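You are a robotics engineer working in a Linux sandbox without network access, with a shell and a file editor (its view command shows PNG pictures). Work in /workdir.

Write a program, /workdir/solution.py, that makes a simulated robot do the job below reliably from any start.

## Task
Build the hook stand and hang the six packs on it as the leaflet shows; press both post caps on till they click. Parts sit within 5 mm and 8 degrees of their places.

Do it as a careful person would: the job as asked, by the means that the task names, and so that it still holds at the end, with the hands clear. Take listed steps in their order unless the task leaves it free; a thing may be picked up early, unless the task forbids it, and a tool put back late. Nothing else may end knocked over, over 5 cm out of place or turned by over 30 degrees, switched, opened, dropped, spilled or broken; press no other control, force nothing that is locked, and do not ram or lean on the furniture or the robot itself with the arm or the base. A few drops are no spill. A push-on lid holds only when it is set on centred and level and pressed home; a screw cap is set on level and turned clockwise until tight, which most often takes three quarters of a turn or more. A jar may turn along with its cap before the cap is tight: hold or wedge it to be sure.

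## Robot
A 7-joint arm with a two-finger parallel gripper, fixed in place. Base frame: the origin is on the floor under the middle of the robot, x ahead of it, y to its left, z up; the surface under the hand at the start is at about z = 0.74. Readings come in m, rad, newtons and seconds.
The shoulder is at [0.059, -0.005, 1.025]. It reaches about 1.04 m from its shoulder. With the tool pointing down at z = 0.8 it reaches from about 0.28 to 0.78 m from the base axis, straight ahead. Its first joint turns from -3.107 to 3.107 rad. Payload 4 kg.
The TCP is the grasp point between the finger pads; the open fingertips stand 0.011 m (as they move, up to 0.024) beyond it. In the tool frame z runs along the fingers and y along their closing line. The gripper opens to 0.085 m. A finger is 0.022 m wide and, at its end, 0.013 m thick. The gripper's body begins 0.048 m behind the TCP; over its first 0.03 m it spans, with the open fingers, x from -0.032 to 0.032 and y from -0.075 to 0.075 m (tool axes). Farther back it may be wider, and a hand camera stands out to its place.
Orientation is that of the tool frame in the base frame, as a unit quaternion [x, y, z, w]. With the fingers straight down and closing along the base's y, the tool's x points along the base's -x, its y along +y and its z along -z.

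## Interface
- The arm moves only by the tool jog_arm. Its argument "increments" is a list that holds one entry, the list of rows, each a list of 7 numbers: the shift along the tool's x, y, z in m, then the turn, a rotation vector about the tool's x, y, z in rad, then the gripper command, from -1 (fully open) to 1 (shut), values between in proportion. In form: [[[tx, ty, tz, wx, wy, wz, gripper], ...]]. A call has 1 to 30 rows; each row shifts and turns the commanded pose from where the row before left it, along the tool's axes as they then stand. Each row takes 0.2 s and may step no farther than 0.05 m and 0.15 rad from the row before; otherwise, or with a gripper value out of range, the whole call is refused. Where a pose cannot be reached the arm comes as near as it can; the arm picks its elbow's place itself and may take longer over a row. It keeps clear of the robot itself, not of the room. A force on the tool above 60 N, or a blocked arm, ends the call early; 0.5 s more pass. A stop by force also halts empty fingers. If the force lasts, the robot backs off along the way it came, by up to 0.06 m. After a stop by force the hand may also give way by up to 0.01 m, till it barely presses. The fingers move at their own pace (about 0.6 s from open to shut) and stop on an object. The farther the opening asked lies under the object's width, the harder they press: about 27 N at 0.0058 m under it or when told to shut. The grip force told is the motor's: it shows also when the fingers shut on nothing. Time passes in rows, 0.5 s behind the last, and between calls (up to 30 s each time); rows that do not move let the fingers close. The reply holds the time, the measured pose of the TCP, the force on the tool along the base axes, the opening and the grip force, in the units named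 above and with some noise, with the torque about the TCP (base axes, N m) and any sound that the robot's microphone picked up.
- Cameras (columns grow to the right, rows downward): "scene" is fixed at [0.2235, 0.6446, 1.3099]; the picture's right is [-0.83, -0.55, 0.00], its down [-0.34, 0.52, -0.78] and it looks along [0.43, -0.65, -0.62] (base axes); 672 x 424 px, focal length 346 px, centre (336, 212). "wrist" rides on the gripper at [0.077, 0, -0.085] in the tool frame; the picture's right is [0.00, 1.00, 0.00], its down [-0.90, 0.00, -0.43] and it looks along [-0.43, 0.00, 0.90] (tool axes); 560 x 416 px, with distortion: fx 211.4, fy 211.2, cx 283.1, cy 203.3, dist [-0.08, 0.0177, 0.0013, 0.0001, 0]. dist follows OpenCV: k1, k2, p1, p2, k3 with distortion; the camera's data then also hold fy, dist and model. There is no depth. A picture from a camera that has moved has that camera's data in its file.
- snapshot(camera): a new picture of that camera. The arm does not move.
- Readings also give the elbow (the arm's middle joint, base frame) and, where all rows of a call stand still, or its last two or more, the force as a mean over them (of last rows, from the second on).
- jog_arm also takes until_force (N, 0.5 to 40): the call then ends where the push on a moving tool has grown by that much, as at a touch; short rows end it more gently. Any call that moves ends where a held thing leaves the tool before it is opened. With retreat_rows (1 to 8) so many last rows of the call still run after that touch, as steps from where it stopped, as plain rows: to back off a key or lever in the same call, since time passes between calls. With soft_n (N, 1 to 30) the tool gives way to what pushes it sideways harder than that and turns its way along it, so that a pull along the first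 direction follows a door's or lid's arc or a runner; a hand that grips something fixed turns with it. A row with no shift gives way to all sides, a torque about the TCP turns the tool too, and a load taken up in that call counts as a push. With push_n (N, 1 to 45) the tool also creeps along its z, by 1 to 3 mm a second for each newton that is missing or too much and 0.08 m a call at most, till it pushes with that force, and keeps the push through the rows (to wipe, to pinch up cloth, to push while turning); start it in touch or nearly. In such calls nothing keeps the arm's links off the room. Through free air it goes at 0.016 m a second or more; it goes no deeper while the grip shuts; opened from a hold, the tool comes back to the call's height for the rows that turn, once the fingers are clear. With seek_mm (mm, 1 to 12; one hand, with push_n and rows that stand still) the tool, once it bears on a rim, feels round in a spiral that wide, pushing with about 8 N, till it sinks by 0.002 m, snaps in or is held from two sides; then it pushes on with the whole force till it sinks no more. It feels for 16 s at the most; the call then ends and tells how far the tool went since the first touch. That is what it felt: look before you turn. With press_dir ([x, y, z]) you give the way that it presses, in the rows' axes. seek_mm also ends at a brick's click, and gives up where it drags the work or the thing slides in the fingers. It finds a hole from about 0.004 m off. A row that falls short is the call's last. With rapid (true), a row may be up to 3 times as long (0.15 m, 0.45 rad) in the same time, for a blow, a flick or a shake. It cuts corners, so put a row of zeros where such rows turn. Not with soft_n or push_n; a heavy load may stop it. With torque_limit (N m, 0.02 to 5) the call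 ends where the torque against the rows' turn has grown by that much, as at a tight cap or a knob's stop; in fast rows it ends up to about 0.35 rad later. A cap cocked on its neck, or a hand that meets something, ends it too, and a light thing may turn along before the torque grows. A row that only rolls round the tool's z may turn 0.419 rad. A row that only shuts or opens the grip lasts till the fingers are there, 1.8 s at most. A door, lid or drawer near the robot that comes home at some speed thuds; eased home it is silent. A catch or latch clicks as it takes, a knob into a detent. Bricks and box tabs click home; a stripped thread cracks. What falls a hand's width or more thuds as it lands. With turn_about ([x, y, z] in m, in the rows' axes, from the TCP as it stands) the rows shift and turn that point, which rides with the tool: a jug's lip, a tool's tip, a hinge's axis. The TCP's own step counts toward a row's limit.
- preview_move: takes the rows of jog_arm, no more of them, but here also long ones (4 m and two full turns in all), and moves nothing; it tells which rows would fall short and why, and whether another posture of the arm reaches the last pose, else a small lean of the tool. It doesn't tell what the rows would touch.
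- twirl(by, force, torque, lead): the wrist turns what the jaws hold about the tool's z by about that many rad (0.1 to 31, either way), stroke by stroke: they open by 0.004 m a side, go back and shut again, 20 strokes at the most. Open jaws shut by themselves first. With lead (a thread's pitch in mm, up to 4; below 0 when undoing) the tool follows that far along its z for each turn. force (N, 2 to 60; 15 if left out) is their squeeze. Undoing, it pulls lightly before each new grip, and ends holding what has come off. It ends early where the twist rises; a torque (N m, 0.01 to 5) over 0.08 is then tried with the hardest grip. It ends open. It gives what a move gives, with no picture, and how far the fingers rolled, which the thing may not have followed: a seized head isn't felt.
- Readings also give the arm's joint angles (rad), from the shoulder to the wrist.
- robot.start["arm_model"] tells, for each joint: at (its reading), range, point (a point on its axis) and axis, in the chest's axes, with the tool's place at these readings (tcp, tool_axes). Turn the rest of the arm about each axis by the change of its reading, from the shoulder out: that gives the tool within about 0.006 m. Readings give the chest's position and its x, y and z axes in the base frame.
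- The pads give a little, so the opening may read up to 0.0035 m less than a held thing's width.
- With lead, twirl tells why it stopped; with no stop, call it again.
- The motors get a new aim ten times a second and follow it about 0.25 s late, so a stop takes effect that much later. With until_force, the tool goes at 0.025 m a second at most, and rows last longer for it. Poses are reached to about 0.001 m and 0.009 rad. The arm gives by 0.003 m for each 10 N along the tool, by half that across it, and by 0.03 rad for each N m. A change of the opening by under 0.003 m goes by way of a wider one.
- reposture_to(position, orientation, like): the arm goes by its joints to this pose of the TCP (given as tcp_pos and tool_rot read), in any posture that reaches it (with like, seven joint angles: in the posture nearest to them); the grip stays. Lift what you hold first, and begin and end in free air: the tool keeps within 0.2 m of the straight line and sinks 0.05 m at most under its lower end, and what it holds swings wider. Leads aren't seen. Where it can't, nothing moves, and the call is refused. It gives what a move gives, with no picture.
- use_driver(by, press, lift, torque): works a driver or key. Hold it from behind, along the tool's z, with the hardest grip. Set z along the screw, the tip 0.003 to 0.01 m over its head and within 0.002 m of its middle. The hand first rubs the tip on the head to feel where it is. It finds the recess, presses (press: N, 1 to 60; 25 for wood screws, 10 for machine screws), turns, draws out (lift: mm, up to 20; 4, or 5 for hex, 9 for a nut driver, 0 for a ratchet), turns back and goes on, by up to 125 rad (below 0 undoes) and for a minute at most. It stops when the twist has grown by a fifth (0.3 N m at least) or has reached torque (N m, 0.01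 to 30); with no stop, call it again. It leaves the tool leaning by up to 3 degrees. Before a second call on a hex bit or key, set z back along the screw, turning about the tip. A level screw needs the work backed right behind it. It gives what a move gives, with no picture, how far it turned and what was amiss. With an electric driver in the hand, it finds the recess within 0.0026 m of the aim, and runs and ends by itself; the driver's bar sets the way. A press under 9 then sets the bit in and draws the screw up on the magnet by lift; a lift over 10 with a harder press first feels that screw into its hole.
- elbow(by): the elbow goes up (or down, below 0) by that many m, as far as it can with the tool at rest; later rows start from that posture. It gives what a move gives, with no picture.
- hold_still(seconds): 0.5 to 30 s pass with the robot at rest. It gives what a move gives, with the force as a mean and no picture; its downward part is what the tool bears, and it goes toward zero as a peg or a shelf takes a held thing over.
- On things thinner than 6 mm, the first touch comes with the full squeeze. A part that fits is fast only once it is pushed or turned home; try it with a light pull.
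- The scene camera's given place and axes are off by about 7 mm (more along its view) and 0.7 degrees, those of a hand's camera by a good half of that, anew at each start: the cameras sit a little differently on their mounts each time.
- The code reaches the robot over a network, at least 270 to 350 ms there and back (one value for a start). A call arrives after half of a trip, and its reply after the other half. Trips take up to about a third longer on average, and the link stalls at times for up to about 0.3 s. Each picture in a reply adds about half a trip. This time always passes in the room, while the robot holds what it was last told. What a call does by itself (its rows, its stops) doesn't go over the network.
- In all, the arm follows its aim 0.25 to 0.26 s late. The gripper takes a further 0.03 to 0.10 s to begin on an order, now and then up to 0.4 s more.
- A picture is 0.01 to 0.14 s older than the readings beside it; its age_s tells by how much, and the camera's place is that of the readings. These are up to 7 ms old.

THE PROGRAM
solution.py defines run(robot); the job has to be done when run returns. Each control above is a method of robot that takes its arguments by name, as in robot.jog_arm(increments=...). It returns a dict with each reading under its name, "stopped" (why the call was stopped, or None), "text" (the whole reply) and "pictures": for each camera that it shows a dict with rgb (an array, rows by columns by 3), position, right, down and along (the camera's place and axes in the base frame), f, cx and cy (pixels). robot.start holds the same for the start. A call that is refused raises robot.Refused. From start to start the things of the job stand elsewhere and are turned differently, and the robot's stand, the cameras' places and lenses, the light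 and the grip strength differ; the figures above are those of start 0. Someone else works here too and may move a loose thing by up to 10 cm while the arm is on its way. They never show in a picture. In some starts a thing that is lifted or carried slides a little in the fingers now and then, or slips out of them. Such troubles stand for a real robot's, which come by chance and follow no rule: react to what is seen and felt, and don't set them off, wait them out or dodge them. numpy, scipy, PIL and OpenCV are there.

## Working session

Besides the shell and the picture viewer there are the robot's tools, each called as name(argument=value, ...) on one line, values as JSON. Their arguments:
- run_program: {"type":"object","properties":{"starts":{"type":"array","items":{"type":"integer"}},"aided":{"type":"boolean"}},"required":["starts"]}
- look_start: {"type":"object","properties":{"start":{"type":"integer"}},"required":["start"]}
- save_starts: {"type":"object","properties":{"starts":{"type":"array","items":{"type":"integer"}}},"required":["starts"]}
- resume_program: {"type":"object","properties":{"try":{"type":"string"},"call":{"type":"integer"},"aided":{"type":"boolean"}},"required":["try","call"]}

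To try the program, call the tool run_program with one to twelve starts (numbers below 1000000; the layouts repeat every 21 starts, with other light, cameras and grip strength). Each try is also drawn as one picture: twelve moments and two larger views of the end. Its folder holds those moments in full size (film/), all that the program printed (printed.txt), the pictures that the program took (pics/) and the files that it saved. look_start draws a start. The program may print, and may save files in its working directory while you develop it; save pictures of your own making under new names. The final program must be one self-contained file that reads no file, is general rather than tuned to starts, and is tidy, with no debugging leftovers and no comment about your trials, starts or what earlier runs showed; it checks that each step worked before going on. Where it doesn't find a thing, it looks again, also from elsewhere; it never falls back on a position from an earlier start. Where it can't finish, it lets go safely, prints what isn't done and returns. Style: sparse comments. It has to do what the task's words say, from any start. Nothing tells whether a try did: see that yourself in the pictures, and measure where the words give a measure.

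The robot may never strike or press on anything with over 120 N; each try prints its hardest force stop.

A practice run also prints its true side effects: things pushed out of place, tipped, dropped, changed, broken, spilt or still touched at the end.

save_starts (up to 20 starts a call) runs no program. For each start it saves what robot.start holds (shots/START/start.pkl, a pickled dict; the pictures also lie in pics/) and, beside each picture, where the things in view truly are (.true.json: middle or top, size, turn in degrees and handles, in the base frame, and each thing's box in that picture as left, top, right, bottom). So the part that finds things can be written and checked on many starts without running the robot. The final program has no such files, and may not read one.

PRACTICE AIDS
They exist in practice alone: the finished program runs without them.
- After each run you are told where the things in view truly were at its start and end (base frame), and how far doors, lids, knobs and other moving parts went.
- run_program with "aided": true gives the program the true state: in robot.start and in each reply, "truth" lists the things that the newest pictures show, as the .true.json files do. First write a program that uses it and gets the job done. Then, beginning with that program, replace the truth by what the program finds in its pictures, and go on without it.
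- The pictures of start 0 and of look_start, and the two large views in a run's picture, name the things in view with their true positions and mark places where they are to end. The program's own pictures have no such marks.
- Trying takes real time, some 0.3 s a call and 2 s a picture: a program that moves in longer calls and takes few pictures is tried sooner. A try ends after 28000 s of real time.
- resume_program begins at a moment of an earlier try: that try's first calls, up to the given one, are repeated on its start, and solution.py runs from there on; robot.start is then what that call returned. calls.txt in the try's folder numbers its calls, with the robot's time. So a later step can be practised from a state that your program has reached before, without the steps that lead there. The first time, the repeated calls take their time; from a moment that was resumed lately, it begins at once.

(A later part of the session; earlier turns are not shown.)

```bash
cd /workdir && sed -n 400,723p src/i_work.py
```

```text
class Job(Handling):
    def __init__(self, robot):
        super().__init__(robot)
        self.slots = leaflet_steps()

    def hook_of(self, slot):
        return next(s.part for s in self.slots if s.kind.name == 'hook' and s.column == slot.column)

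    def later(self, slot):
        return [s.part for s in self.slots[self.slots.index(slot) + 1:] if s.part]

    def in_front(self, slot):
        """The packs that have to be off before the slot can be filled or emptied."""
        return [part for part in self.later(slot) if part.slot.hangs and part.slot.column == slot.column]

    def way_in(self, slot):
        if not slot.hangs:
            return self.top @ slot.goal @ np.array([at(z=slot.rise), at()])
        root, bend, tip, rest = apply(self.hook_of(slot).T, np.r_[ROD, [(0, slot.goal[1, 3] / MM - POST_Y, ROD[0, 2])]] * MM)
        R = axes_from(Z, np.cross(root - bend, Z))
        holes = [tip - R[:, 1] * 35 * MM, tip - R[:, 1] * 3 * MM, bend + Z * MM, rest, rest - Z * (HOLE_RADIUS - ROD_RADIUS - 1) * MM]
        return np.array([pose(hole, R) @ at(z=-HOLE_Z) for hole in holes])

    def way_out(self, part):
        """The path by which a part came to where it is."""
        if not part.slot:
            return upward(part.T)
        if not part.slot.hangs:
            return np.array([lifted(part.T, part.slot.rise), part.T])
        return np.array([*(part.kind.aligned(T, part.T) for T in self.way_in(part.slot)[:3]), lifted(part.T, 4), part.T])

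    def blocker(self, cost, point, suspects):
        """One of the fewest suspects whose going brings cost(*gone) down; those on the stand go only if they must."""
        far = {part: np.linalg.norm(part.centre - point) - part.kind.body.radius for part in suspects if not part.lost
               and (not part.slot or part.slot.hangs or part.slot.clips)}
        gone = sorted([part for part in sorted(far, key=far.get)[:9] if far[part] < 0.17],
                      key=lambda part: (self.slots.index(part.slot) if part.slot else 99, -far[part]))
        least = cost(*gone)
        for part in list(gone) if np.isfinite(least) else ():
            others = [other for other in gone if other is not part]
            now = cost(*others)
            if now < (30 if part.slot else max(least + 3, 7)):
                gone, least = others, now if part.slot else least
        return gone[-1] if gone and np.isfinite(least) else None

    def take(self, part, place_cost, shun=None, depth=0):
        """Picks the part up, or else moves what is in its way; says whether it is now held as place_cost wishes."""
        path = self.way_out(part)
        pick, stance, q = self.pick_costs(part, path)
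        if pick.min() > 9 and depth < 2:
            other = self.blocker(lambda *gone: self.pick_costs(part, path, *gone)[0].min(), part.centre,
                                 self.loose() + self.later(part.slot) if part.slot else [p for p in self.parts if p is not part])
            note('blocked', part.kind.name, pick.min(), other and other.kind.name)  #dbg
            if other:
                self.move(other, part.centre, depth + 1)
                return False
        if not part.slot and (not np.isfinite(pick.min()) or len(part.duds) % 3 == 2) and self.nudge(part):
            return False
        if not np.isfinite(pick.min()):
            raise part.missed('there is no room for the hand')
        cost, g, stop = self.plan(part, pick, place_cost, shun)
        note('plan', part.kind.name, cost, g, stop is not None, np.isfinite(place_cost).sum(), place_cost.min())  #dbg
        if not self.pick(part, path, g, stance[g], q[g]) or not np.isfinite(cost):
            self.set_aside()
        elif stop is not None:
            self.set_down(stop)
        return self.held is not None

    def move(self, part, point, depth=0):
        """Takes a step towards having the part stand free, away from the point."""
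        if part.slot:
            part = ([part] + self.in_front(part.slot))[-1]
        else:
            self.locate(part)
            self.check_neighbours(part)
        note('move', part.kind.name, bool(part.slot))  #dbg
        self.take(part, np.zeros(len(GRIPS[part.kind.name].T)), point, depth)

    def fetch(self, slot):
        """Takes a step towards having a part for the slot in hand; says whether it is, and held so that it can go in."""
        def place_costs(*gone):
            return self.grip_costs(kind, way_in, self.obstacles(*gone))[0]

        def effort(part):
            if part.lost:
                return 60
            if kind.name == 'post':
                return np.linalg.norm(part.centre - way_in[-1, :3, 3])
            pick = self.pick_costs(part, upward(part.T))[0]
            return min((pick + place_cost).min(), pick.min() + 8, 50)

        kind, way_in = slot.kind, self.way_in(slot)
        choice, place_cost = [part for part in self.loose() if part.kind is kind], place_costs()
        part = min(choice, key=effort) if len(choice) > 1 else choice[0]
        self.locate(part)
        self.check_neighbours(part)
        place_cost, point = place_costs(part), apply(way_in[-1], kind.body.centre)
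        other = next((other for other in self.loose(part) if not other.lost
                      and gap(shape_cloud(kind.body), way_in, [(other.kind.body, other.T)]).min() < 8 * MM), None)
        if not other and place_cost.min() > 7:
            other = self.blocker(lambda *gone: place_costs(part, *gone).min(), point, self.loose(part) + self.later(slot))
        if other:
            self.move(other, point)
            return False
        if not np.isfinite(place_cost.min()):
            raise Trouble('the hand cannot get to its place')
        return self.take(part, place_cost)

    def push_in(self, slot, tools):
        """Pushes the held part down into its slot; says whether it got to the bottom, as far as touch can tell."""
        def push(aside):
            arm.line(shifted(tools[-1], along * aside + down * slack), until_force=22 if cap else 10, step=0.004)
            note('in', aside * 1000, bool(arm.stopped), twist(inv(tools[-1]) @ arm.T) * 1000, arm.force, arm.clicked)  #dbg
            return short()

        def probe(aside):
            arm.line(*[shifted(tools[-1], along * x - down * (max(depths.values()) + 7 * MM))
                       for x in ((arm.aim[:3, 3] - tools[-1, :3, 3]) @ along, aside)], until_force=10, step=0.005)
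            return push(aside)

        def short():
            return (tools[-1, :3, 3] - arm.T[:3, 3]) @ down

        arm, cap, along, down = self.arm, slot.kind.name == 'cap', self.top[:3, 0], -self.top[:3, 2]
        arm.clicked, slack = False, 2 * SLIDE if slot.kind.name == 'post' else SLIDE
        depths = {0: push(0)}
        if cap and arm.clicked:
            return True
        if depths[0] < SLIDE / 2 - slack:
            return False
        if slot.clips and 3 * MM < depths[0] < SLIDE:
            # Either it stands on a tooth of the bar or it has slid in the fingers.
            for aside in np.array((4, -4, 8, -8)) * MM:
                depths[aside] = probe(aside)
                if depths[aside] < depths[0] - 3 * MM:
                    return True
            return probe(0) < max(depths.values()) - 2 * MM
        if short() > 3 * MM:
            before, stuck = arm.T, short()
            arm.jog(np.zeros((3, 6)), push_n=14, seek_mm=5, press_dir=(down @ arm.T[:3, :3]).tolist())
            if short() > stuck - 1.5 * MM:
                arm.line(before)
            note('seek', arm.stopped, short() * 1000, arm.force, arm.clicked)  #dbg
        return (arm.clicked or short() < 6 * MM) if cap else short() < slack

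    def thread(self, tools):
        """Runs the held pack along its hook; says whether it got to its place."""
        arm = self.arm
        before = between(tools[0], tools[1], 4)[2]
        if arm.line(before, until_force=3):
            arm.settle(before, [0 * X, apply(arm.load[1], Z * HOLE_Z * MM)])
        arm.line(*tools[1:], until_force=3, step=0.005)
        note('thread', bool(arm.stopped), (arm.T[:3, 3] - tools[-1, :3, 3]) @ self.stand[:3, :3] * 1000, arm.force)  #dbg
        return np.linalg.norm(arm.T[:2, 3] - tools[-1, :2, 3]) < 2 * MM

    def seat(self, slot):
        arm, sure = self.arm, False
        for _ in range(3):
            twin = self.bring(self.way_in(slot), slot.kind.twins)
            pic, before = arm.look(), arm.load[1]
            if self.check_hold(pic) < 0.4 and len(self.held.failed) < 2:
                self.held.failed.append(self.grip)
                raise Trouble('the part is not held as it should be')
            if apart(before, arm.load[1])[1] > 8 * DEG:
                continue
            if not sure and not self.check_stand([pic]):
                sure = True
                continue
            tools = self.way_in(slot) @ twin @ inv(arm.load[1])
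            arm.line(tools[0], until_force=5)
            if not slot.hangs:
                arm.settle(tools[0], [0 * X, arm.load[1][:3, 3]])
            if self.thread(tools) if slot.hangs else self.push_in(slot, tools):
                slot.part, self.held.slot = self.held, slot
                return self.release()
            arm.pause()
            behind = [T for T in tools[-2::-1] if not slot.hangs or (T[:3, 3] - arm.T[:3, 3]) @ self.stand[:3, 1] < 0]
            arm.line(*behind or [tools[0]], until_force=15, step=0.01)
            sure = False
        raise Trouble('the part does not go in')

    def press(self, slot):
        """Presses a cap home with the shut fingertips."""
        arm, grip = self.arm, at(z=20 + finger_tip(0)) @ rot(X, np.pi)
        paths = upward(self.top @ slot.goal) @ np.array(ROUND)[:, None]
        cost, q = hold_costs(arm, paths, grip[None], [0], self.obstacles(slot.part))
        k = cost[:, 0].argmin()
        if not np.isfinite(cost[k, 0]):
            raise Trouble('the cap is out of reach')
        arm.fingers(0)
        arm.approach(paths[k, 0] @ grip, q[k, 0])
        arm.line(lifted(paths[k, 1], -10) @ grip, until_force=5, step=0.004)
        if arm.stopped:
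            arm.jog(np.zeros((8, 6)), push_n=32)
        note('press', arm.stopped, (arm.T[2, 3] - (paths[k, 1] @ grip)[2, 3]) * 1000, arm.force, arm.clicked)  #dbg
        arm.line(paths[k, 0] @ grip)

    def sight(self, slot, pics, *starts):
        """Where the pictures show a slot's part, its mark, and whether it sits well."""
        kind = slot.kind
        goal = self.way_in(slot)[-1] @ (DROOP if kind.name == 'hook' else at(z=-1) if slot.hangs else at())
        judge = self.judge(kind, pics, slot.part)
        starts += (goal @ kind.mistaken[-1, 0],) * (kind.name == 'post')
        T, mark = max([judge.trim(goal, pics, **(CLIPPED if slot.clips else {}))] + [judge.trim(T, pics) for T in starts],
                      key=lambda f: f[1])
        far, angle = kind.off(T, goal)
        note('sight', kind.name, mark, far * 1000, angle / DEG, twist(inv(goal) @ kind.aligned(T, goal)) * 1000, part=(slot.part, T))  #dbg
        good = mark > 0.2 and far < 3.8 * MM and angle < 5.5 * DEG
        if slot.hangs and angle < 25 * DEG:
            T = turned_like(kind, T, goal)
        return goal if good and kind.name != 'hook' else T, mark, good

    def verify(self, slot, pics):
        """Sees whether a part sits in its slot, from more sides if need be; one that is not there at all is lost."""
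        part = slot.part
        for again in (False, True):
            if again:
                pics = pics + self.portraits(part, 2, 0.8, pics)
                self.check_stand(pics)
            self.follow_lean(pics)
            if slot.hangs:
                hook = self.hook_of(slot)
                T, mark, good = self.sight(hook.slot, pics)
                hook.T = T if good else hook.T
            T, mark, slot.done = self.sight(slot, pics, *[part.T] * again)
            if slot.done:
                break
        part.T, part.pics = T, pics
        if mark < 0.2:
            for other in self.in_front(slot) * (slot.kind.name == 'hook') + [part]:
                self.vacate(other)
                other.T, other.last = None, other.centre

    def fill(self, slot):
        """Takes the next step towards having the slot filled."""
        note('---', slot.step)  #dbg
        if slot.part or self.in_front(slot):
            return self.move(slot.part or self.in_front(slot)[-1], self.stand[:3, 3])
        if not self.fetch(slot):
            return
        self.seat(slot)
        cap = slot.kind.name == 'cap'
        for _ in range(2):
            if cap and not self.arm.clicked:
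                self.press(slot)
        clicked, pics = self.arm.clicked, self.portraits(slot.part, 2, 0.7)
        self.verify(slot, pics)
        if cap and slot.part:
            slot.done = clicked
        for other in self.slots:
            if other.hangs and other.done and other is not slot and abs(other.column - slot.column) < 100:
                _, mark, good = self.sight(other, pics)
                self.shaken |= mark > 0.35 and not good
        self.shaken |= all(s.done for s in self.slots)

    def review(self):
        """Looks over all that hangs on the bar."""
        note('review')  #dbg
        for slot in self.slots:
            if slot.clips and slot.part:
                pics = self.portraits(slot.part, 2, 0.7)
                for part in [slot.part] + self.in_front(slot):
                    if part.slot:
                        self.verify(part.slot, pics)
        self.shaken = False

    def endangered(self, part):
        """Whether a loose part is where the stand will be, or could hardly be gripped once that is up."""
        if np.linalg.norm(part.centre - self.stand[:3, 3]) > 0.33:
            return False
        free, built = (self.grip_costs(part.kind, upward(part.T), self.fixed + [(BASE, self.stand)] + site)[0].min()
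                       for site in ([], [(SITE, self.stand)]))
        note('site', part.kind.name, free, built)  #dbg
        return built > free + 2.5 or gap(shape_cloud(part.kind.body), part.T[None], [(SITE, self.stand)])[0] < 10 * MM

    def advance(self):
        """Does the next thing that needs doing."""
        if self.shaken:
            return self.review()
        for part in self.loose():
            if part.doubts and not part.lost:
                part.doubts = part.doubts - 1 if self.endangered(part) else 0
                if part.doubts:
                    return self.move(part, self.stand[:3, 3])
        self.fill(next(slot for slot in self.slots if not slot.done))

    def build(self):
        most, patience, reason = 0, PATIENCE, 'the work gets no further'
        while self.shaken or not all(slot.done for slot in self.slots):
            if patience < 0:
                raise Trouble(reason)
            try:
                self.advance()
            except (Trouble, ValueError) as trouble:
                note('TROUBLE', trouble, self.arm.stopped, *[traceback.format_exc()] * isinstance(trouble, ValueError))  #dbg
                patience -= 12 if isinstance(trouble, Missing) else 3
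                reason, self.shaken, fallen = str(trouble), True, self.empty_hand()
                if fallen:
                    with contextlib.suppress(Trouble):
                        self.locate(fallen)
            done = sum(slot.done for slot in self.slots)
            most, patience = (done, PATIENCE) if done > most else (most, patience - 1)

    def withdraw(self):
        """Lets go of what is held and takes the hand up, clear of everything."""
        self.empty_hand()
        if self.stand is not None:
            self.arm.view(self.stand[:3, 3], 0.48)


def run(robot):
    job = Job(robot)
    try:
        job.survey()
        job.build()
    except Exception as trouble:
        note('STOPPED', traceback.format_exc())  #dbg
        print(f'Stopped: {trouble}. Not done:', ', '.join(slot.step for slot in job.slots if not slot.done))
    try:
        job.withdraw()
    except Exception as trouble:
        print(f'The hand could not be taken clear: {trouble}.')
```

```bash
cd /workdir && sed -n '/^1010 /,$p' runs/024_start182/log.txt | head -0; awk '$1>=1015' runs/024_start182/log.txt | cut -c1-130 | grep -v " lean \| stand \|neighbour" | head -130
```

```text
1015 2591s c404 w38 !! reposture_to thud None 
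1015 2591s c404 w38 TROUBLE the part left the fingers None 
1026 2610s c408 w38 candidate hook 0.27 [0.603 0.101 0.756]  <err -1.3,6.8,2.9 t88/90>
1037 2637s c415 w38 inspect hook 0.05 0.24 0.18 0.24 True  <err -0.1,9.5,5.8 t64/90>
1037 2637s c415 w38 candidate hook 0.22 [0.574 0.128 0.764]  <err -67.8,4.2,11.3 t81/90>
1047 2668s c418 w39 inspect hook 0.04 0.09 0.11 0.14 True  <err -62.5,-0.1,5.4 t105/90>
1047 2668s c418 w39 candidate hook 0.22 [0.506 0.134 0.753]  <err -99.7,48.2,20.4 t5/90>
1053 2686s c423 w39 inspect hook 0.00 0.07 0.00 0.15 True  <err -93.6,41.0,10.4 t4/90>
1059 2704s c427 w39 candidate hook 0.38 [0.614 0.037 0.758]  <err -0.2,0.2,-0.3 t92/90>
1067 2729s c432 w39 inspect hook 0.49 0.48 0.49 0.30 True  <err -0.3,0.0,-0.4 t91/90>
1067 2729s c432 w39 review 
1067 2729s c432 w39 site hook 0.05 inf 
1075 2760s c433 w40 inspect hook 0.43 0.41 True  <err -0.1,0.2,-0.6 t91/90>
1075 2760s c433 w40 move hook False 
1075 2760s c433 w40 plan hook 5.46 63 True 350 0.00 
1079 2773s c433 w40 pick hook 63 0.79 [0.1 9.8] [-0.3 0.0 0.1 5.6 -2.8 2.1]  <err 0.0,0.1,-0.3 t91/90>
1082 2779s c434 w40 grip None 12.80 12.90 44.00 [0.300 -0.400 1.300] [-0.0 0.1 -0.5 -2.3 5.9 -1.3] 
1084 2784s c434 w40 !! reposture_to None the held thing left the tool; the commanded pose is now the measured one 
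1084 2784s c434 w40 TROUBLE the part left the fingers the held thing left the tool; the commanded pose is now the measured one 
1097 2811s c438 w40 candidate hook 0.49 [0.613 0.037 0.758]  <err 0.6,0.3,1.6 t89/90>
1104 2835s c443 w40 inspect hook 0.50 0.49 0.50 0.39 True  <err 0.2,0.1,-0.1 t91/90>
1104 2835s c443 w40 review 
1104 2835s c443 w40 site hook 0.05 inf 
1112 2865s c443 w41 inspect hook 0.45 0.47 True  <err -0.0,0.1,-0.5 t90/90>
1112 2865s c443 w41 move hook False 
1112 2865s c444 w41 plan hook 5.38 63 True 350 0.00 
1116 2879s c444 w41 pick hook 63 0.77 [0.3 4.4] [-0.6 -0.0 0.1 3.0 25.7 3.5]  <err 0.1,0.1,-0.6 t92/90>
1120 2886s c444 w41 grip None 12.80 12.60 43.70 [0.500 -0.500 -0.100] [-0.1 -0.2 0.1 -2.6 -0.3 -4.3] 
1128 2908s c445 w41 in hand 0.52 0.66 [-2.1 0.0 3.9 1.0 118.4 -0.8]  <err -1.9,0.6,-2.1 t8/9>
1130 2914s c445 w41 set down stopped in row 10: the force on the tool changed by as much as was asked; the commanded pose now lies
1133 2918s c445 w41 --- a hook 
1141 2939s c448 w41 inspect hook 0.31 0.32 True  <err -0.9,2.1,0.1 t5/4>
1141 2939s c449 w41 plan hook 1.20 10 False 43 1.09 
1146 2949s c449 w42 pick hook 10 0.56 [0.4 19.9] [0.5 -0.1 -0.9 -10.0 -32.8 -0.8]  <err -0.6,2.1,-0.4 t4/4>
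1149 2955s c449 w42 grip None 12.80 12.90 44.10 [-0.300 0.000 -0.300] [-0.0 0.3 0.1 -3.3 3.4 -1.3] 
1155 2968s c449 w42 in hand 0.73 0.73 [0.040 0.006 0.309 -1.008 0.055 -1.086]  <err -0.6,1.1,-1.6 t0/1>
1159 2977s c449 w42 in 0 True [1.6 -0.8 0.5 1.5 7.7 4.6] [-0.900 0.000 0.900] False 
1170 2996s c450 w42 sight hook 0.42 0.39 0.57 [-0.6 -0.2 -0.0 -7.5 3.0 5.9]  <err -0.1,0.8,-0.7 t2/2>
1170 2996s c450 w42 --- a hook 
1178 3019s c451 w42 inspect hook 0.51 0.50 True  <err 0.2,0.7,-0.2 t90/90>
1178 3019s c455 w42 plan hook 15.33 67 True 40 1.08 
1183 3030s c455 w42 pick hook 67 0.76 [0.1 6.0] [0.030 -0.011 0.050 -0.791 -0.969 0.399]  <err 0.2,0.8,-0.2 t90/90>
1188 3038s c455 w43 grip None 12.80 12.40 43.60 [-0.100 -0.100 0.300] [0.2 -0.3 -0.6 -0.9 -2.2 3.2] 
1193 3046s c456 w43 in hand 0.77 0.80 [-0.0 0.2 0.2 -0.0 2.4 0.3]  <err -0.3,1.0,-0.1 t90/90>
1195 3051s c456 w43 set down stopped in row 9: the force on the tool changed by as much as was asked; the commanded pose now lies 
1198 3056s c456 w43 --- a hook 
1207 3077s c457 w43 inspect hook 0.55 0.59 True  <err -1.1,0.0,-1.9 t88/83>
1207 3077s c459 w43 plan hook 15.52 69 True 40 1.10 
1212 3093s c460 w43 pick hook 69 0.75 [0.8 15.8] [-0.1 -0.0 0.4 8.4 -29.1 1.9]  <err -0.9,-0.1,-1.3 t86/83>
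1217 3101s c460 w43 grip None 12.80 12.70 44.20 [0.900 0.600 0.300] [0.8 -0.6 -0.1 4.9 -5.1 -7.0] 
1223 3117s c461 w43 in hand 0.59 0.75 [0.9 0.1 0.2 0.0 5.5 -1.1]  <err -1.6,1.9,-1.4 t90/87>
1225 3123s c461 w43 set down stopped in row 8: the force on the tool changed by as much as was asked; the commanded pose now lies 
1228 3127s c461 w43 --- a hook 
1237 3144s c463 w44 inspect hook 0.32 0.36 True  <err -1.7,1.6,2.7 t75/90>
1237 3144s c463 w44 plan hook 5.23 0 True 40 1.00 
1243 3158s c464 w44 pick hook 0 0.64 [0.2 10.2] [-0.1 0.6 -0.3 -1.8 256.8 -32.5]  <err -0.9,1.8,-1.0 t90/90>
1248 3167s c464 w44 grip None 12.80 12.70 43.80 [0.500 0.000 1.000] [-0.4 0.5 -0.5 -0.5 -6.2 -1.8] 
1255 3185s c465 w44 in hand 0.65 0.65 [-0.094 0.096 -0.018 0.203 -0.478 -0.879]  <err -1.6,1.1,-0.9 t4/4>
1257 3191s c465 w44 set down stopped in row 9: the force on the tool changed by as much as was asked; the commanded pose now lies 
1260 3196s c465 w44 --- a hook 
1268 3215s c467 w44 inspect hook 0.26 0.26 True  <err -0.2,2.4,-0.0 t7/6>
1274 3229s c472 w45 candidate hook 0.33 [0.398 -0.405 0.741]  <err -0.6,1.9,-0.2 t5/6>
1280 3250s c474 w45 inspect hook 0.24 0.24 0.25 0.15 True  <err 0.1,2.7,0.1 t5/6>
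1280 3250s c474 w45 candidate hook 0.12 [0.377 -0.408 0.783]  <err 6.1,5.7,9.6 t134/6>
1286 3268s c482 w45 candidate hook 0.28 [0.398 -0.404 0.741]  <err -0.6,2.1,-0.0 t5/6>
1292 3291s c484 w45 inspect hook 0.31 0.30 0.31 0.21 True  <err -0.5,2.4,-0.1 t7/6>
1299 3309s c486 w45 inspect hook 0.31 0.27 0.28 0.25 True  <err -0.1,2.5,0.0 t6/6>
1299 3309s c486 w45 plan hook 1.58 6 False 40 1.05 
1304 3324s c487 w46 pick hook 6 0.65 [0.9 28.6] [0.4 -0.0 -0.2 -3.9 -21.1 -1.0]  <err -0.4,2.4,-0.1 t6/6>
1308 3332s c487 w46 grip None 12.80 12.30 44.10 [0.300 0.200 0.100] [-0.2 -0.0 -0.2 -0.0 -0.5 -2.8] 
1314 3346s c487 w46 in hand 0.68 0.71 [0.4 0.1 1.7 -0.1 -0.2 -1.0]  <err -0.6,1.4,-1.0 t0/1>
1316 3351s c487 w46 in 0 True [-0.2 -0.2 0.7 -1.7 2.7 -4.6] [0.800 0.400 1.200] False 
1327 3370s c488 w46 sight hook 0.44 0.65 0.10 [0.5 -0.3 -0.2 1.6 0.5 -0.6]  <err -0.3,0.9,-1.4 t3/2>
1327 3370s c488 w46 --- a hook 
1334 3389s c489 w46 inspect hook 0.49 0.44 True  <err 0.3,1.2,0.3 t91/90>
1334 3389s c489 w46 plan hook 8.20 56 True 40 1.06 
1339 3397s c489 w46 pick hook 56 0.67 [0.1 6.6] [-0.8 0.2 -0.5 -5.1 27.1 4.0]  <err 0.1,0.9,0.4 t92/90>
1344 3406s c489 w46 grip None 12.80 12.60 43.90 [0.800 -0.600 0.600] [-0.7 -0.2 0.3 -3.1 0.2 4.5] 
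1349 3420s c490 w47 in hand 0.72 0.73 [-0.5 0.1 0.4 -0.3 -5.0 -2.0]  <err -1.4,1.1,-1.0 t4/5>
1351 3426s c490 w47 set down stopped in row 9: the force on the tool changed by as much as was asked; the commanded pose now lies 
1354 3430s c490 w47 --- a hook 
1363 3451s c491 w47 inspect hook 0.54 0.50 True  <err -1.2,1.9,-0.3 t4/4>
1363 3451s c491 w47 plan hook 1.60 10 False 40 1.17 
1369 3466s c492 w47 pick hook 10 0.69 [0.6 9.6] [0.1 0.3 0.1 2.2 -8.5 0.3]  <err -1.1,1.7,-0.3 t4/4>
1373 3473s c492 w47 grip None 12.80 12.40 43.60 [0.600 -0.800 0.500] [0.4 0.5 0.3 -1.9 -0.7 4.2] 
1378 3484s c492 w47 in hand 0.72 0.74 [-0.2 0.2 1.0 -1.5 -2.9 -0.0]  <err 0.1,1.0,-1.4 t0/1>
1380 3489s c492 w47 in 0 True [1.204 -0.056 0.196 1.486 1.480 -0.290] [-0.700 -1.000 1.500] False 
1391 3508s c493 w47 sight hook 0.42 1.35 0.26 [-1.0 -0.3 -0.8 3.8 1.1 2.3]  <err -1.0,1.6,-1.3 t3/3>
1391 3508s c493 w47 --- the rear blue pack 
1399 3526s c495 w48 inspect blue 0.78 0.78 True  <err -0.9,1.4,-0.1 t0/0>
1399 3526s c495 w48 plan blue 0.94 8 False 44 0.22 
1403 3535s c496 w48 pick blue 8 0.82 [0.4 7.8] [-0.0 0.2 -0.1 4.8 2.9 -1.8]  <err -0.8,1.5,-0.1 t0/0>
1406 3541s c496 w48 grip None 50 50.40 43.60 [-0.500 0.800 0.700] [0.4 -0.5 0.0 -3.8 -1.2 -1.6] 
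1412 3553s c497 w48 in hand 0.75 0.76 [-0.4 0.0 0.2 -0.1 2.8 0.1]  <err -0.9,0.7,0.1 t0/0>
1417 3564s c497 w48 thread False [-0.253 -0.206 0.320] [0.000 -0.500 0.100] 
1430 3586s c498 w48 sight hook 0.51 0.94 0.48 [-0.9 -0.4 -0.2 6.0 4.6 3.5]  <err -0.0,1.2,-0.0 t3/4>
1430 3586s c498 w48 sight blue 0.64 1.76 1.05 [0.3 1.5 -1.6 17.5 -3.8 3.4]  <err -0.1,0.9,-0.6 t1/1>
1430 3586s c498 w48 --- the rear orange pack 
1437 3600s c500 w48 inspect orange 0.75 0.75 True  <err -0.1,1.6,0.1 t0/0>
1437 3600s c502 w48 plan orange 1.50 165 False 55 0.47 
1441 3608s c502 w49 pick orange 165 0.78 [0.2 1.7] [-0.3 -0.2 -0.1 -0.5 -0.2 6.8]  <err -0.4,1.4,-0.0 t0/0>
1445 3615s c502 w49 grip None 50 48.80 43.30 [-0.400 -0.300 0.700] [-0.2 0.1 -0.3 0.0 2.8 0.2] 
1451 3626s c502 w49 in hand 0.77 0.77 [0.0 0.0 0.3 0.0 -4.9 0.2]  <err -0.3,1.1,-0.3 t0/0>
1455 3635s c502 w49 thread False [-0.120 0.222 0.776] [0.300 0.800 0.300] 
1467 3656s c503 w49 sight hook 0.58 0.47 0.40 [-0.1 -0.2 -0.1 5.3 2.6 3.8]  <err -0.5,1.3,-0.1 t4/4>
1467 3656s c504 w49 sight orange 0.71 1.97 1.41 [0.2 2.3 -1.4 19.0 -4.0 -15.3]  <err -0.8,1.3,-0.4 t1/1>
1467 3656s c504 w49 sight blue 0.68 1.78 1.14 [-0.5 1.8 -1.5 18.2 7.8 -2.1]  <err -0.0,1.1,-0.6 t1/1>
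1467 3656s c504 w49 --- the rear green pack 
1475 3673s c505 w49 inspect green 0.67 0.67 True  <err -0.2,1.1,0.0 t0/0>
1475 3673s c506 w49 plan green 1.89 180 False 53 0.48 
1481 3685s c507 w49 pick green 180 0.83 [0.4 2.7] [0.1 0.2 0.1 0.0 1.2 2.3]  <err -0.5,1.2,0.1 t0/0>
1486 3694s c507 w49 grip None 50 49.20 43.60 [-0.300 -0.100 -1.000] [-0.2 -0.2 -1.1 -2.0 6.0 6.1] 
1489 3702s c507 w50 !! reposture_to thud the held thing left the tool; the commanded pose is now the measured one 
1489 3702s c507 w50 TROUBLE the part left the fingers the held thing left the tool; the commanded pose is now the measured one 
1498 3719s c508 w50 candidate green 0.80 [0.462 0.183 0.758]  <err -0.4,1.2,-0.4 t91/90>
1506 3743s c510 w50 inspect green 0.81 0.81 True  <err 0.0,1.2,0.1 t91/90>
1506 3743s c510 w50 review 
1514 3763s c510 w50 sight hook 0.44 1.38 0.66 [-0.2 -0.1 -0.8 11.6 -0.2 0.0]  <err -0.2,1.4,-1.0 t4/4>
1514 3763s c510 w50 sight hook 0.44 1.38 0.67 [-0.1 -0.2 -0.8 11.6 -0.2 -0.0]  <err -0.2,1.5,-1.0 t4/4>
1514 3763s c510 w50 sight blue 0.85 1.01 1.20 [0.3 0.6 -1.0 11.7 -1.2 17.4]  <err -0.3,1.7,-0.9 t1/1>
1521 3783s c511 w50 sight hook 0.39 1.05 0.53 [0.1 -0.1 -0.6 8.6 -2.4 2.6]  <err -0.5,1.3,-0.7 t4/4>
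1521 3783s c511 w50 sight hook 0.40 1.03 0.51 [-0.0 -0.2 -0.6 8.2 -2.6 2.0]  <err -0.5,1.3,-0.7 t4/4>
1521 3783s c511 w50 sight orange 0.90 0.88 0.72 [0.0 1.3 -0.5 12.3 -2.4 0.4]  <err -0.5,1.9,-0.1 t1/1>
1529 3807s c512 w50 sight hook 0.43 1.22 0.23 [-1.0 -0.3 -0.5 3.5 -0.3 1.8]  <err -0.3,1.1,-0.5 t3/4>
1529 3807s c512 w50 site green 0.23 2.22 
1529 3807s c512 w50 --- the rear green pack 
1537 3827s c514 w51 inspect green 0.81 0.81 True  <err 0.0,1.2,0.1 t91/90>
1537 3827s c515 w51 plan green 11.00 55 True 53 0.48 
1542 3839s c516 w51 pick green 55 0.82 [1.4 13.1] [0.1 -0.7 0.1 -5.2 -1.2 1.0]  <err -0.1,1.1,-0.3 t91/90>
1546 3846s c516 w51 grip None 50 49.10 42.10 [0.400 0.000 -0.600] [0.1 0.4 -0.9 0.4 0.2 2.4] 
```

```bash
cd /workdir && awk '$1<851' runs/024_start182/log.txt | cut -c1-110 | grep -v " lean \| stand \|neighbour\| grip \|in hand\| pick " | head -90; tail -5 runs/024_start182/log.txt | cut -c1-150
```

```text
4 7s c4 w0 base 0.89 
13 23s c6 w1 fixtures 0.82 0.42 
52 124s c12 w2 sign 0.81 
52 124s c13 w2 blue 0.79 0.69 
52 124s c14 w3 green 0.76 0.73 
52 124s c15 w3 orange 0.81 0.74 
52 124s c17 w3 cap 0.93 0.88 
52 124s c18 w3 bar 0.89 
52 124s c21 w3 hook 0.69 0.57 0.25 0.17 0.14 0.06 
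59 160s c25 w3 inspect hook 0.08 0.23 True  <err -14.0,289.1,1.7 t19/83>
66 183s c28 w4 candidate hook 0.36 [0.391 0.530 0.796]  <err -17.4,245.0,25.8 t35/83>
74 204s c33 w4 inspect hook 0.23 0.25 0.24 0.12 True  <err -15.7,261.2,25.7 t17/83>
74 204s c33 w4 candidate hook 0.27 [0.421 0.546 0.759]  <err -6.5,282.8,6.8 t17/83>
82 231s c37 w5 inspect hook 0.07 0.12 0.09 0.19 True  <err 10.6,262.5,29.0 t43/83>
82 231s c37 w5 candidate hook 0.22 [0.437 0.558 0.757]  <err 17.3,251.4,33.0 t28/83>
89 255s c43 w5 inspect hook 0.04 0.15 0.11 0.17 True  <err 13.2,253.8,7.8 t102/83>
96 274s c47 w6 candidate hook 0.47 [0.324 0.341 0.760]  <err -135.0,67.0,38.8 t105/83>
104 301s c49 w6 inspect hook 0.00 0.00 0.00 0.12 True  <err -114.7,91.9,26.9 t108/83>
104 301s c49 w6 candidate hook 0.33 [0.315 0.350 0.752]  <err -129.5,83.0,22.7 t69/83>
110 314s c50 w6 inspect hook 0.00 0.02 0.00 0.13 True  <err -105.7,85.7,21.6 t121/83>
110 314s c50 w6 candidate hook 0.28 [0.394 0.526 0.790]  <err -21.0,252.0,18.4 t34/83>
118 329s c53 w7 inspect hook 0.00 0.28 0.21 0.26 True  <err -43.3,247.9,24.8 t14/83>
125 348s c55 w7 inspect hook 0.00 0.18 0.08 0.26 True  <err -40.0,249.7,48.0 t112/83>
132 367s c59 w7 candidate hook 0.56 [0.436 0.349 0.807]  <err -42.0,89.6,45.4 t109/83>
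140 391s c60 w8 inspect hook 0.00 0.00 0.00 0.00 True  <err -56.8,92.4,6.6 t100/83>
140 391s c60 w8 candidate hook 0.37 [0.424 0.258 0.767]  <err -21.3,2.6,13.8 t80/83>
148 414s c63 w8 inspect hook 0.00 0.00 0.00 0.23 True  <err -54.6,38.5,62.0 t107/83>
148 414s c63 w8 candidate hook 0.28 [0.423 0.570 0.762]  <err -17.7,229.9,37.0 t109/83>
155 433s c71 w9 candidate hook 0.36 [0.412 0.271 0.777]  <err -22.7,8.5,33.8 t103/83>
162 453s c72 w9 inspect hook 0.00 0.00 0.00 0.04 True  <err -22.3,8.6,33.7 t104/83>
162 453s c72 w9 candidate hook 0.21 [0.764 0.400 0.754]  <err 42.3,-18.2,19.0 t34/2>
162 453s c72 w9 candidate hook 0.11 [0.480 0.497 0.751]  <err -23.1,209.1,-7.8 t87/83>
174 477s c80 w10 candidate hook 0.14 [0.783 0.510 0.749]  <err 14.6,127.7,-9.3 t80/2>
174 477s c80 w10 candidate hook 0.09 [0.604 0.624 0.745]  <err -135.0,212.6,10.9 t12/2>
174 477s c80 w10 candidate hook 0.09 [0.515 0.568 0.763]  <err -172.6,217.6,36.9 t90/2>
181 498s c85 w10 candidate hook 0.17 [0.785 0.511 0.750]  <err 16.8,131.4,-7.1 t87/2>
181 498s c85 w10 candidate hook 0.13 [0.768 0.271 0.741]  <err 45.1,-151.1,-1.4 t8/2>
181 498s c85 w10 candidate hook 0.10 [0.716 0.486 0.762]  <err 29.1,153.9,-4.2 t85/2>
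187 514s c89 w10 candidate hook 0.29 [0.503 0.502 0.755]  <err 66.2,152.1,14.1 t89/83>
187 514s c89 w10 candidate hook 0.27 [0.583 0.505 0.753]  <err -158.6,98.4,22.7 t94/2>
187 514s c89 w10 candidate hook 0.23 [0.503 0.504 0.741]  <err -167.4,124.7,1.9 t5/2>
193 532s c92 w11 candidate hook 0.27 [0.378 -0.106 0.747]  <err -195.8,-350.0,48.4 t65/90>
193 532s c92 w11 candidate hook 0.00 [0.535 0.129 0.788]  <err -71.3,-112.2,6.2 t164/90>
193 532s c92 w11 candidate hook 0.00 [0.481 0.142 0.747]  <err -40.6,-118.5,20.5 t4/90>
199 546s c97 w11 candidate hook 0.28 [0.475 0.147 0.754]  <err -47.7,-120.9,24.4 t3/90>
199 546s c97 w11 candidate hook 0.14 [0.767 -0.019 0.822]  <err 201.5,-313.1,49.6 t59/90>
199 546s c97 w11 candidate hook 0.05 [0.759 0.044 0.830]  <err 192.6,-235.1,39.8 t149/90>
205 561s c100 w11 candidate hook 0.34 [0.502 0.134 0.749]  <err -21.5,-130.9,22.9 t6/90>
211 578s c102 w12 inspect hook 0.00 0.00 0.00 0.00 True  <err -20.5,-130.6,21.8 t5/90>
211 578s c102 w12 candidate hook 0.00 [0.882 0.333 0.748]  <err 177.1,-87.3,5.2 t5/2>
211 578s c102 w12 candidate hook 0.00 [0.895 0.338 0.762]  <err 177.3,-86.9,11.1 t11/2>
217 592s c106 w12 candidate hook 0.14 [0.378 -0.115 0.756]  <err -196.0,-395.4,44.5 t108/90>
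217 592s c106 w12 candidate hook 0.12 [0.503 -0.113 0.792]  <err -57.0,-404.0,69.7 t68/90>
217 592s c106 w12 candidate hook 0.12 [0.437 -0.339 0.744]  <err -88.1,-588.7,25.7 t22/90>
223 606s c110 w12 candidate hook 0.44 [0.723 -0.395 0.754]  <err 146.6,-593.3,19.3 t79/90>
231 624s c112 w13 inspect hook 0.00 0.00 0.02 0.05 True  <err 186.9,-640.0,42.8 t97/90>
231 624s c112 w13 candidate hook 0.42 [0.699 -0.382 0.759]  <err 131.5,-577.2,12.7 t82/90>
241 651s c115 w13 inspect hook 0.00 0.00 0.07 0.18 True  <err 162.7,-636.6,42.3 t106/90>
247 662s c119 w13 candidate hook 0.38 [0.551 0.108 0.761]  <err -1.9,-173.0,48.6 t55/90>
253 681s c120 w14 inspect hook 0.00 0.00 0.00 0.00 True  <err -1.6,-171.4,49.4 t49/90>
253 681s c120 w14 candidate hook 0.32 [0.542 0.098 0.769]  <err 25.8,-158.5,27.7 t28/90>
260 698s c122 w14 inspect hook 0.00 0.00 0.00 0.03 True  <err -15.6,-131.2,14.4 t4/90>
275 730s c128 w14 candidate hook 0.54 [0.405 -0.153 0.764]  <err -145.7,-425.3,57.0 t44/90>
283 748s c129 w15 inspect hook 0.00 0.00 0.00 0.09 True  <err -191.6,-389.9,46.2 t77/90>
283 748s c129 w15 candidate hook 0.18 [0.353 -0.171 0.754]  <err -178.4,-380.9,14.6 t38/90>
283 748s c129 w15 candidate hook 0.08 [0.652 -0.383 0.781]  <err 126.0,-642.8,-0.2 t166/90>
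294 771s c138 w15 candidate hook 0.33 [0.562 -0.097 0.786]  <err -7.5,-395.5,28.1 t163/90>
302 798s c145 w15 inspect hook 0.00 0.00 0.00 0.10 True  <err 25.7,-460.7,55.7 t46/90>
302 798s c145 w15 candidate hook 0.23 [0.539 -0.099 0.760]  <err -36.8,-395.2,24.0 t31/90>
302 798s c145 w15 candidate hook 0.13 [0.746 -0.417 0.746]  <err 159.3,-664.8,44.1 t90/90>
310 826s c146 w16 inspect hook 0.00 0.00 0.00 0.24 True  <err 65.5,152.6,13.7 t91/83>
318 849s c148 w16 inspect hook 0.00 0.00 0.00 0.00 True  <err -47.4,-121.3,25.4 t4/90>
326 872s c149 w16 inspect hook 0.00 0.09 0.06 0.07 True  <err -24.3,246.4,3.4 t11/83>
332 885s c150 w16 inspect hook 0.00 0.00 0.00 0.23 True  <err -114.8,160.6,31.7 t129/2>
340 907s c152 w16 inspect hook 0.01 0.00 0.01 0.03 True  <err -181.3,-361.8,47.7 t69/90>
346 924s c153 w17 inspect hook 0.00 0.00 0.00 0.08 True  <err -161.4,203.4,10.5 t84/2>
353 942s c154 w17 inspect hook 0.00 0.00 0.00 0.06 True  <err -26.6,-462.4,39.6 t168/90>
361 957s c155 w17 inspect hook 0.00 0.00 0.00 0.18 True  <err 13.2,58.8,21.4 t161/2>
361 957s c155 w17 survey 
361 957s c156 w17 site blue 0.07 0.07 
361 957s c157 w17 site green 0.15 0.15 
361 957s c157 w17 site cap 0.34 0.34 
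361 957s c159 w17 site cap 0.11 0.11 
361 957s c159 w17 site hook 0.13 0.13 
361 957s c159 w17 site hook 0.12 0.24 
361 957s c159 w17 --- a post 
371 987s c162 w17 inspect post 0.49 True  <err -0.2,0.7,-0.2 t0/0>
371 987s c165 w17 plan post 0.41 1 False 78 0.17 
388 1028s c167 w18 in 0 True [0.6 0.5 0.3 -1.1 2.0 2.7] [0.600 1.400 0.800] False 
399 1050s c168 w18 sight post 0.47 0.39 0.17 [-0.1 0.1 -0.4 2.6 1.4 0.0]  <err -0.2,0.8,0.2 t0/0>
1733 4276s c541 w56 in hand 0.78 0.80 [-0.4 -0.0 0.5 0.5 2.4 -0.6]  <err -1.0,-0.0,-0.3 t0/0>
1733 4276s c541 w56 stand 0.86 2.81 [-0.6 2.6 0.0 -0.0 0.0 0.8] 
1736 4283s c541 w56 thread False [0.223 0.279 0.053] [0.100 0.200 -0.100] 
1743 4295s c541 w56 STOPPED Traceback (most recent call last): |   File "solution.py", line 2571, in run |     job.build() |     ~~~~~~~~~^^ |   File 
1743 4295s c541 w56 end MB 302 
```

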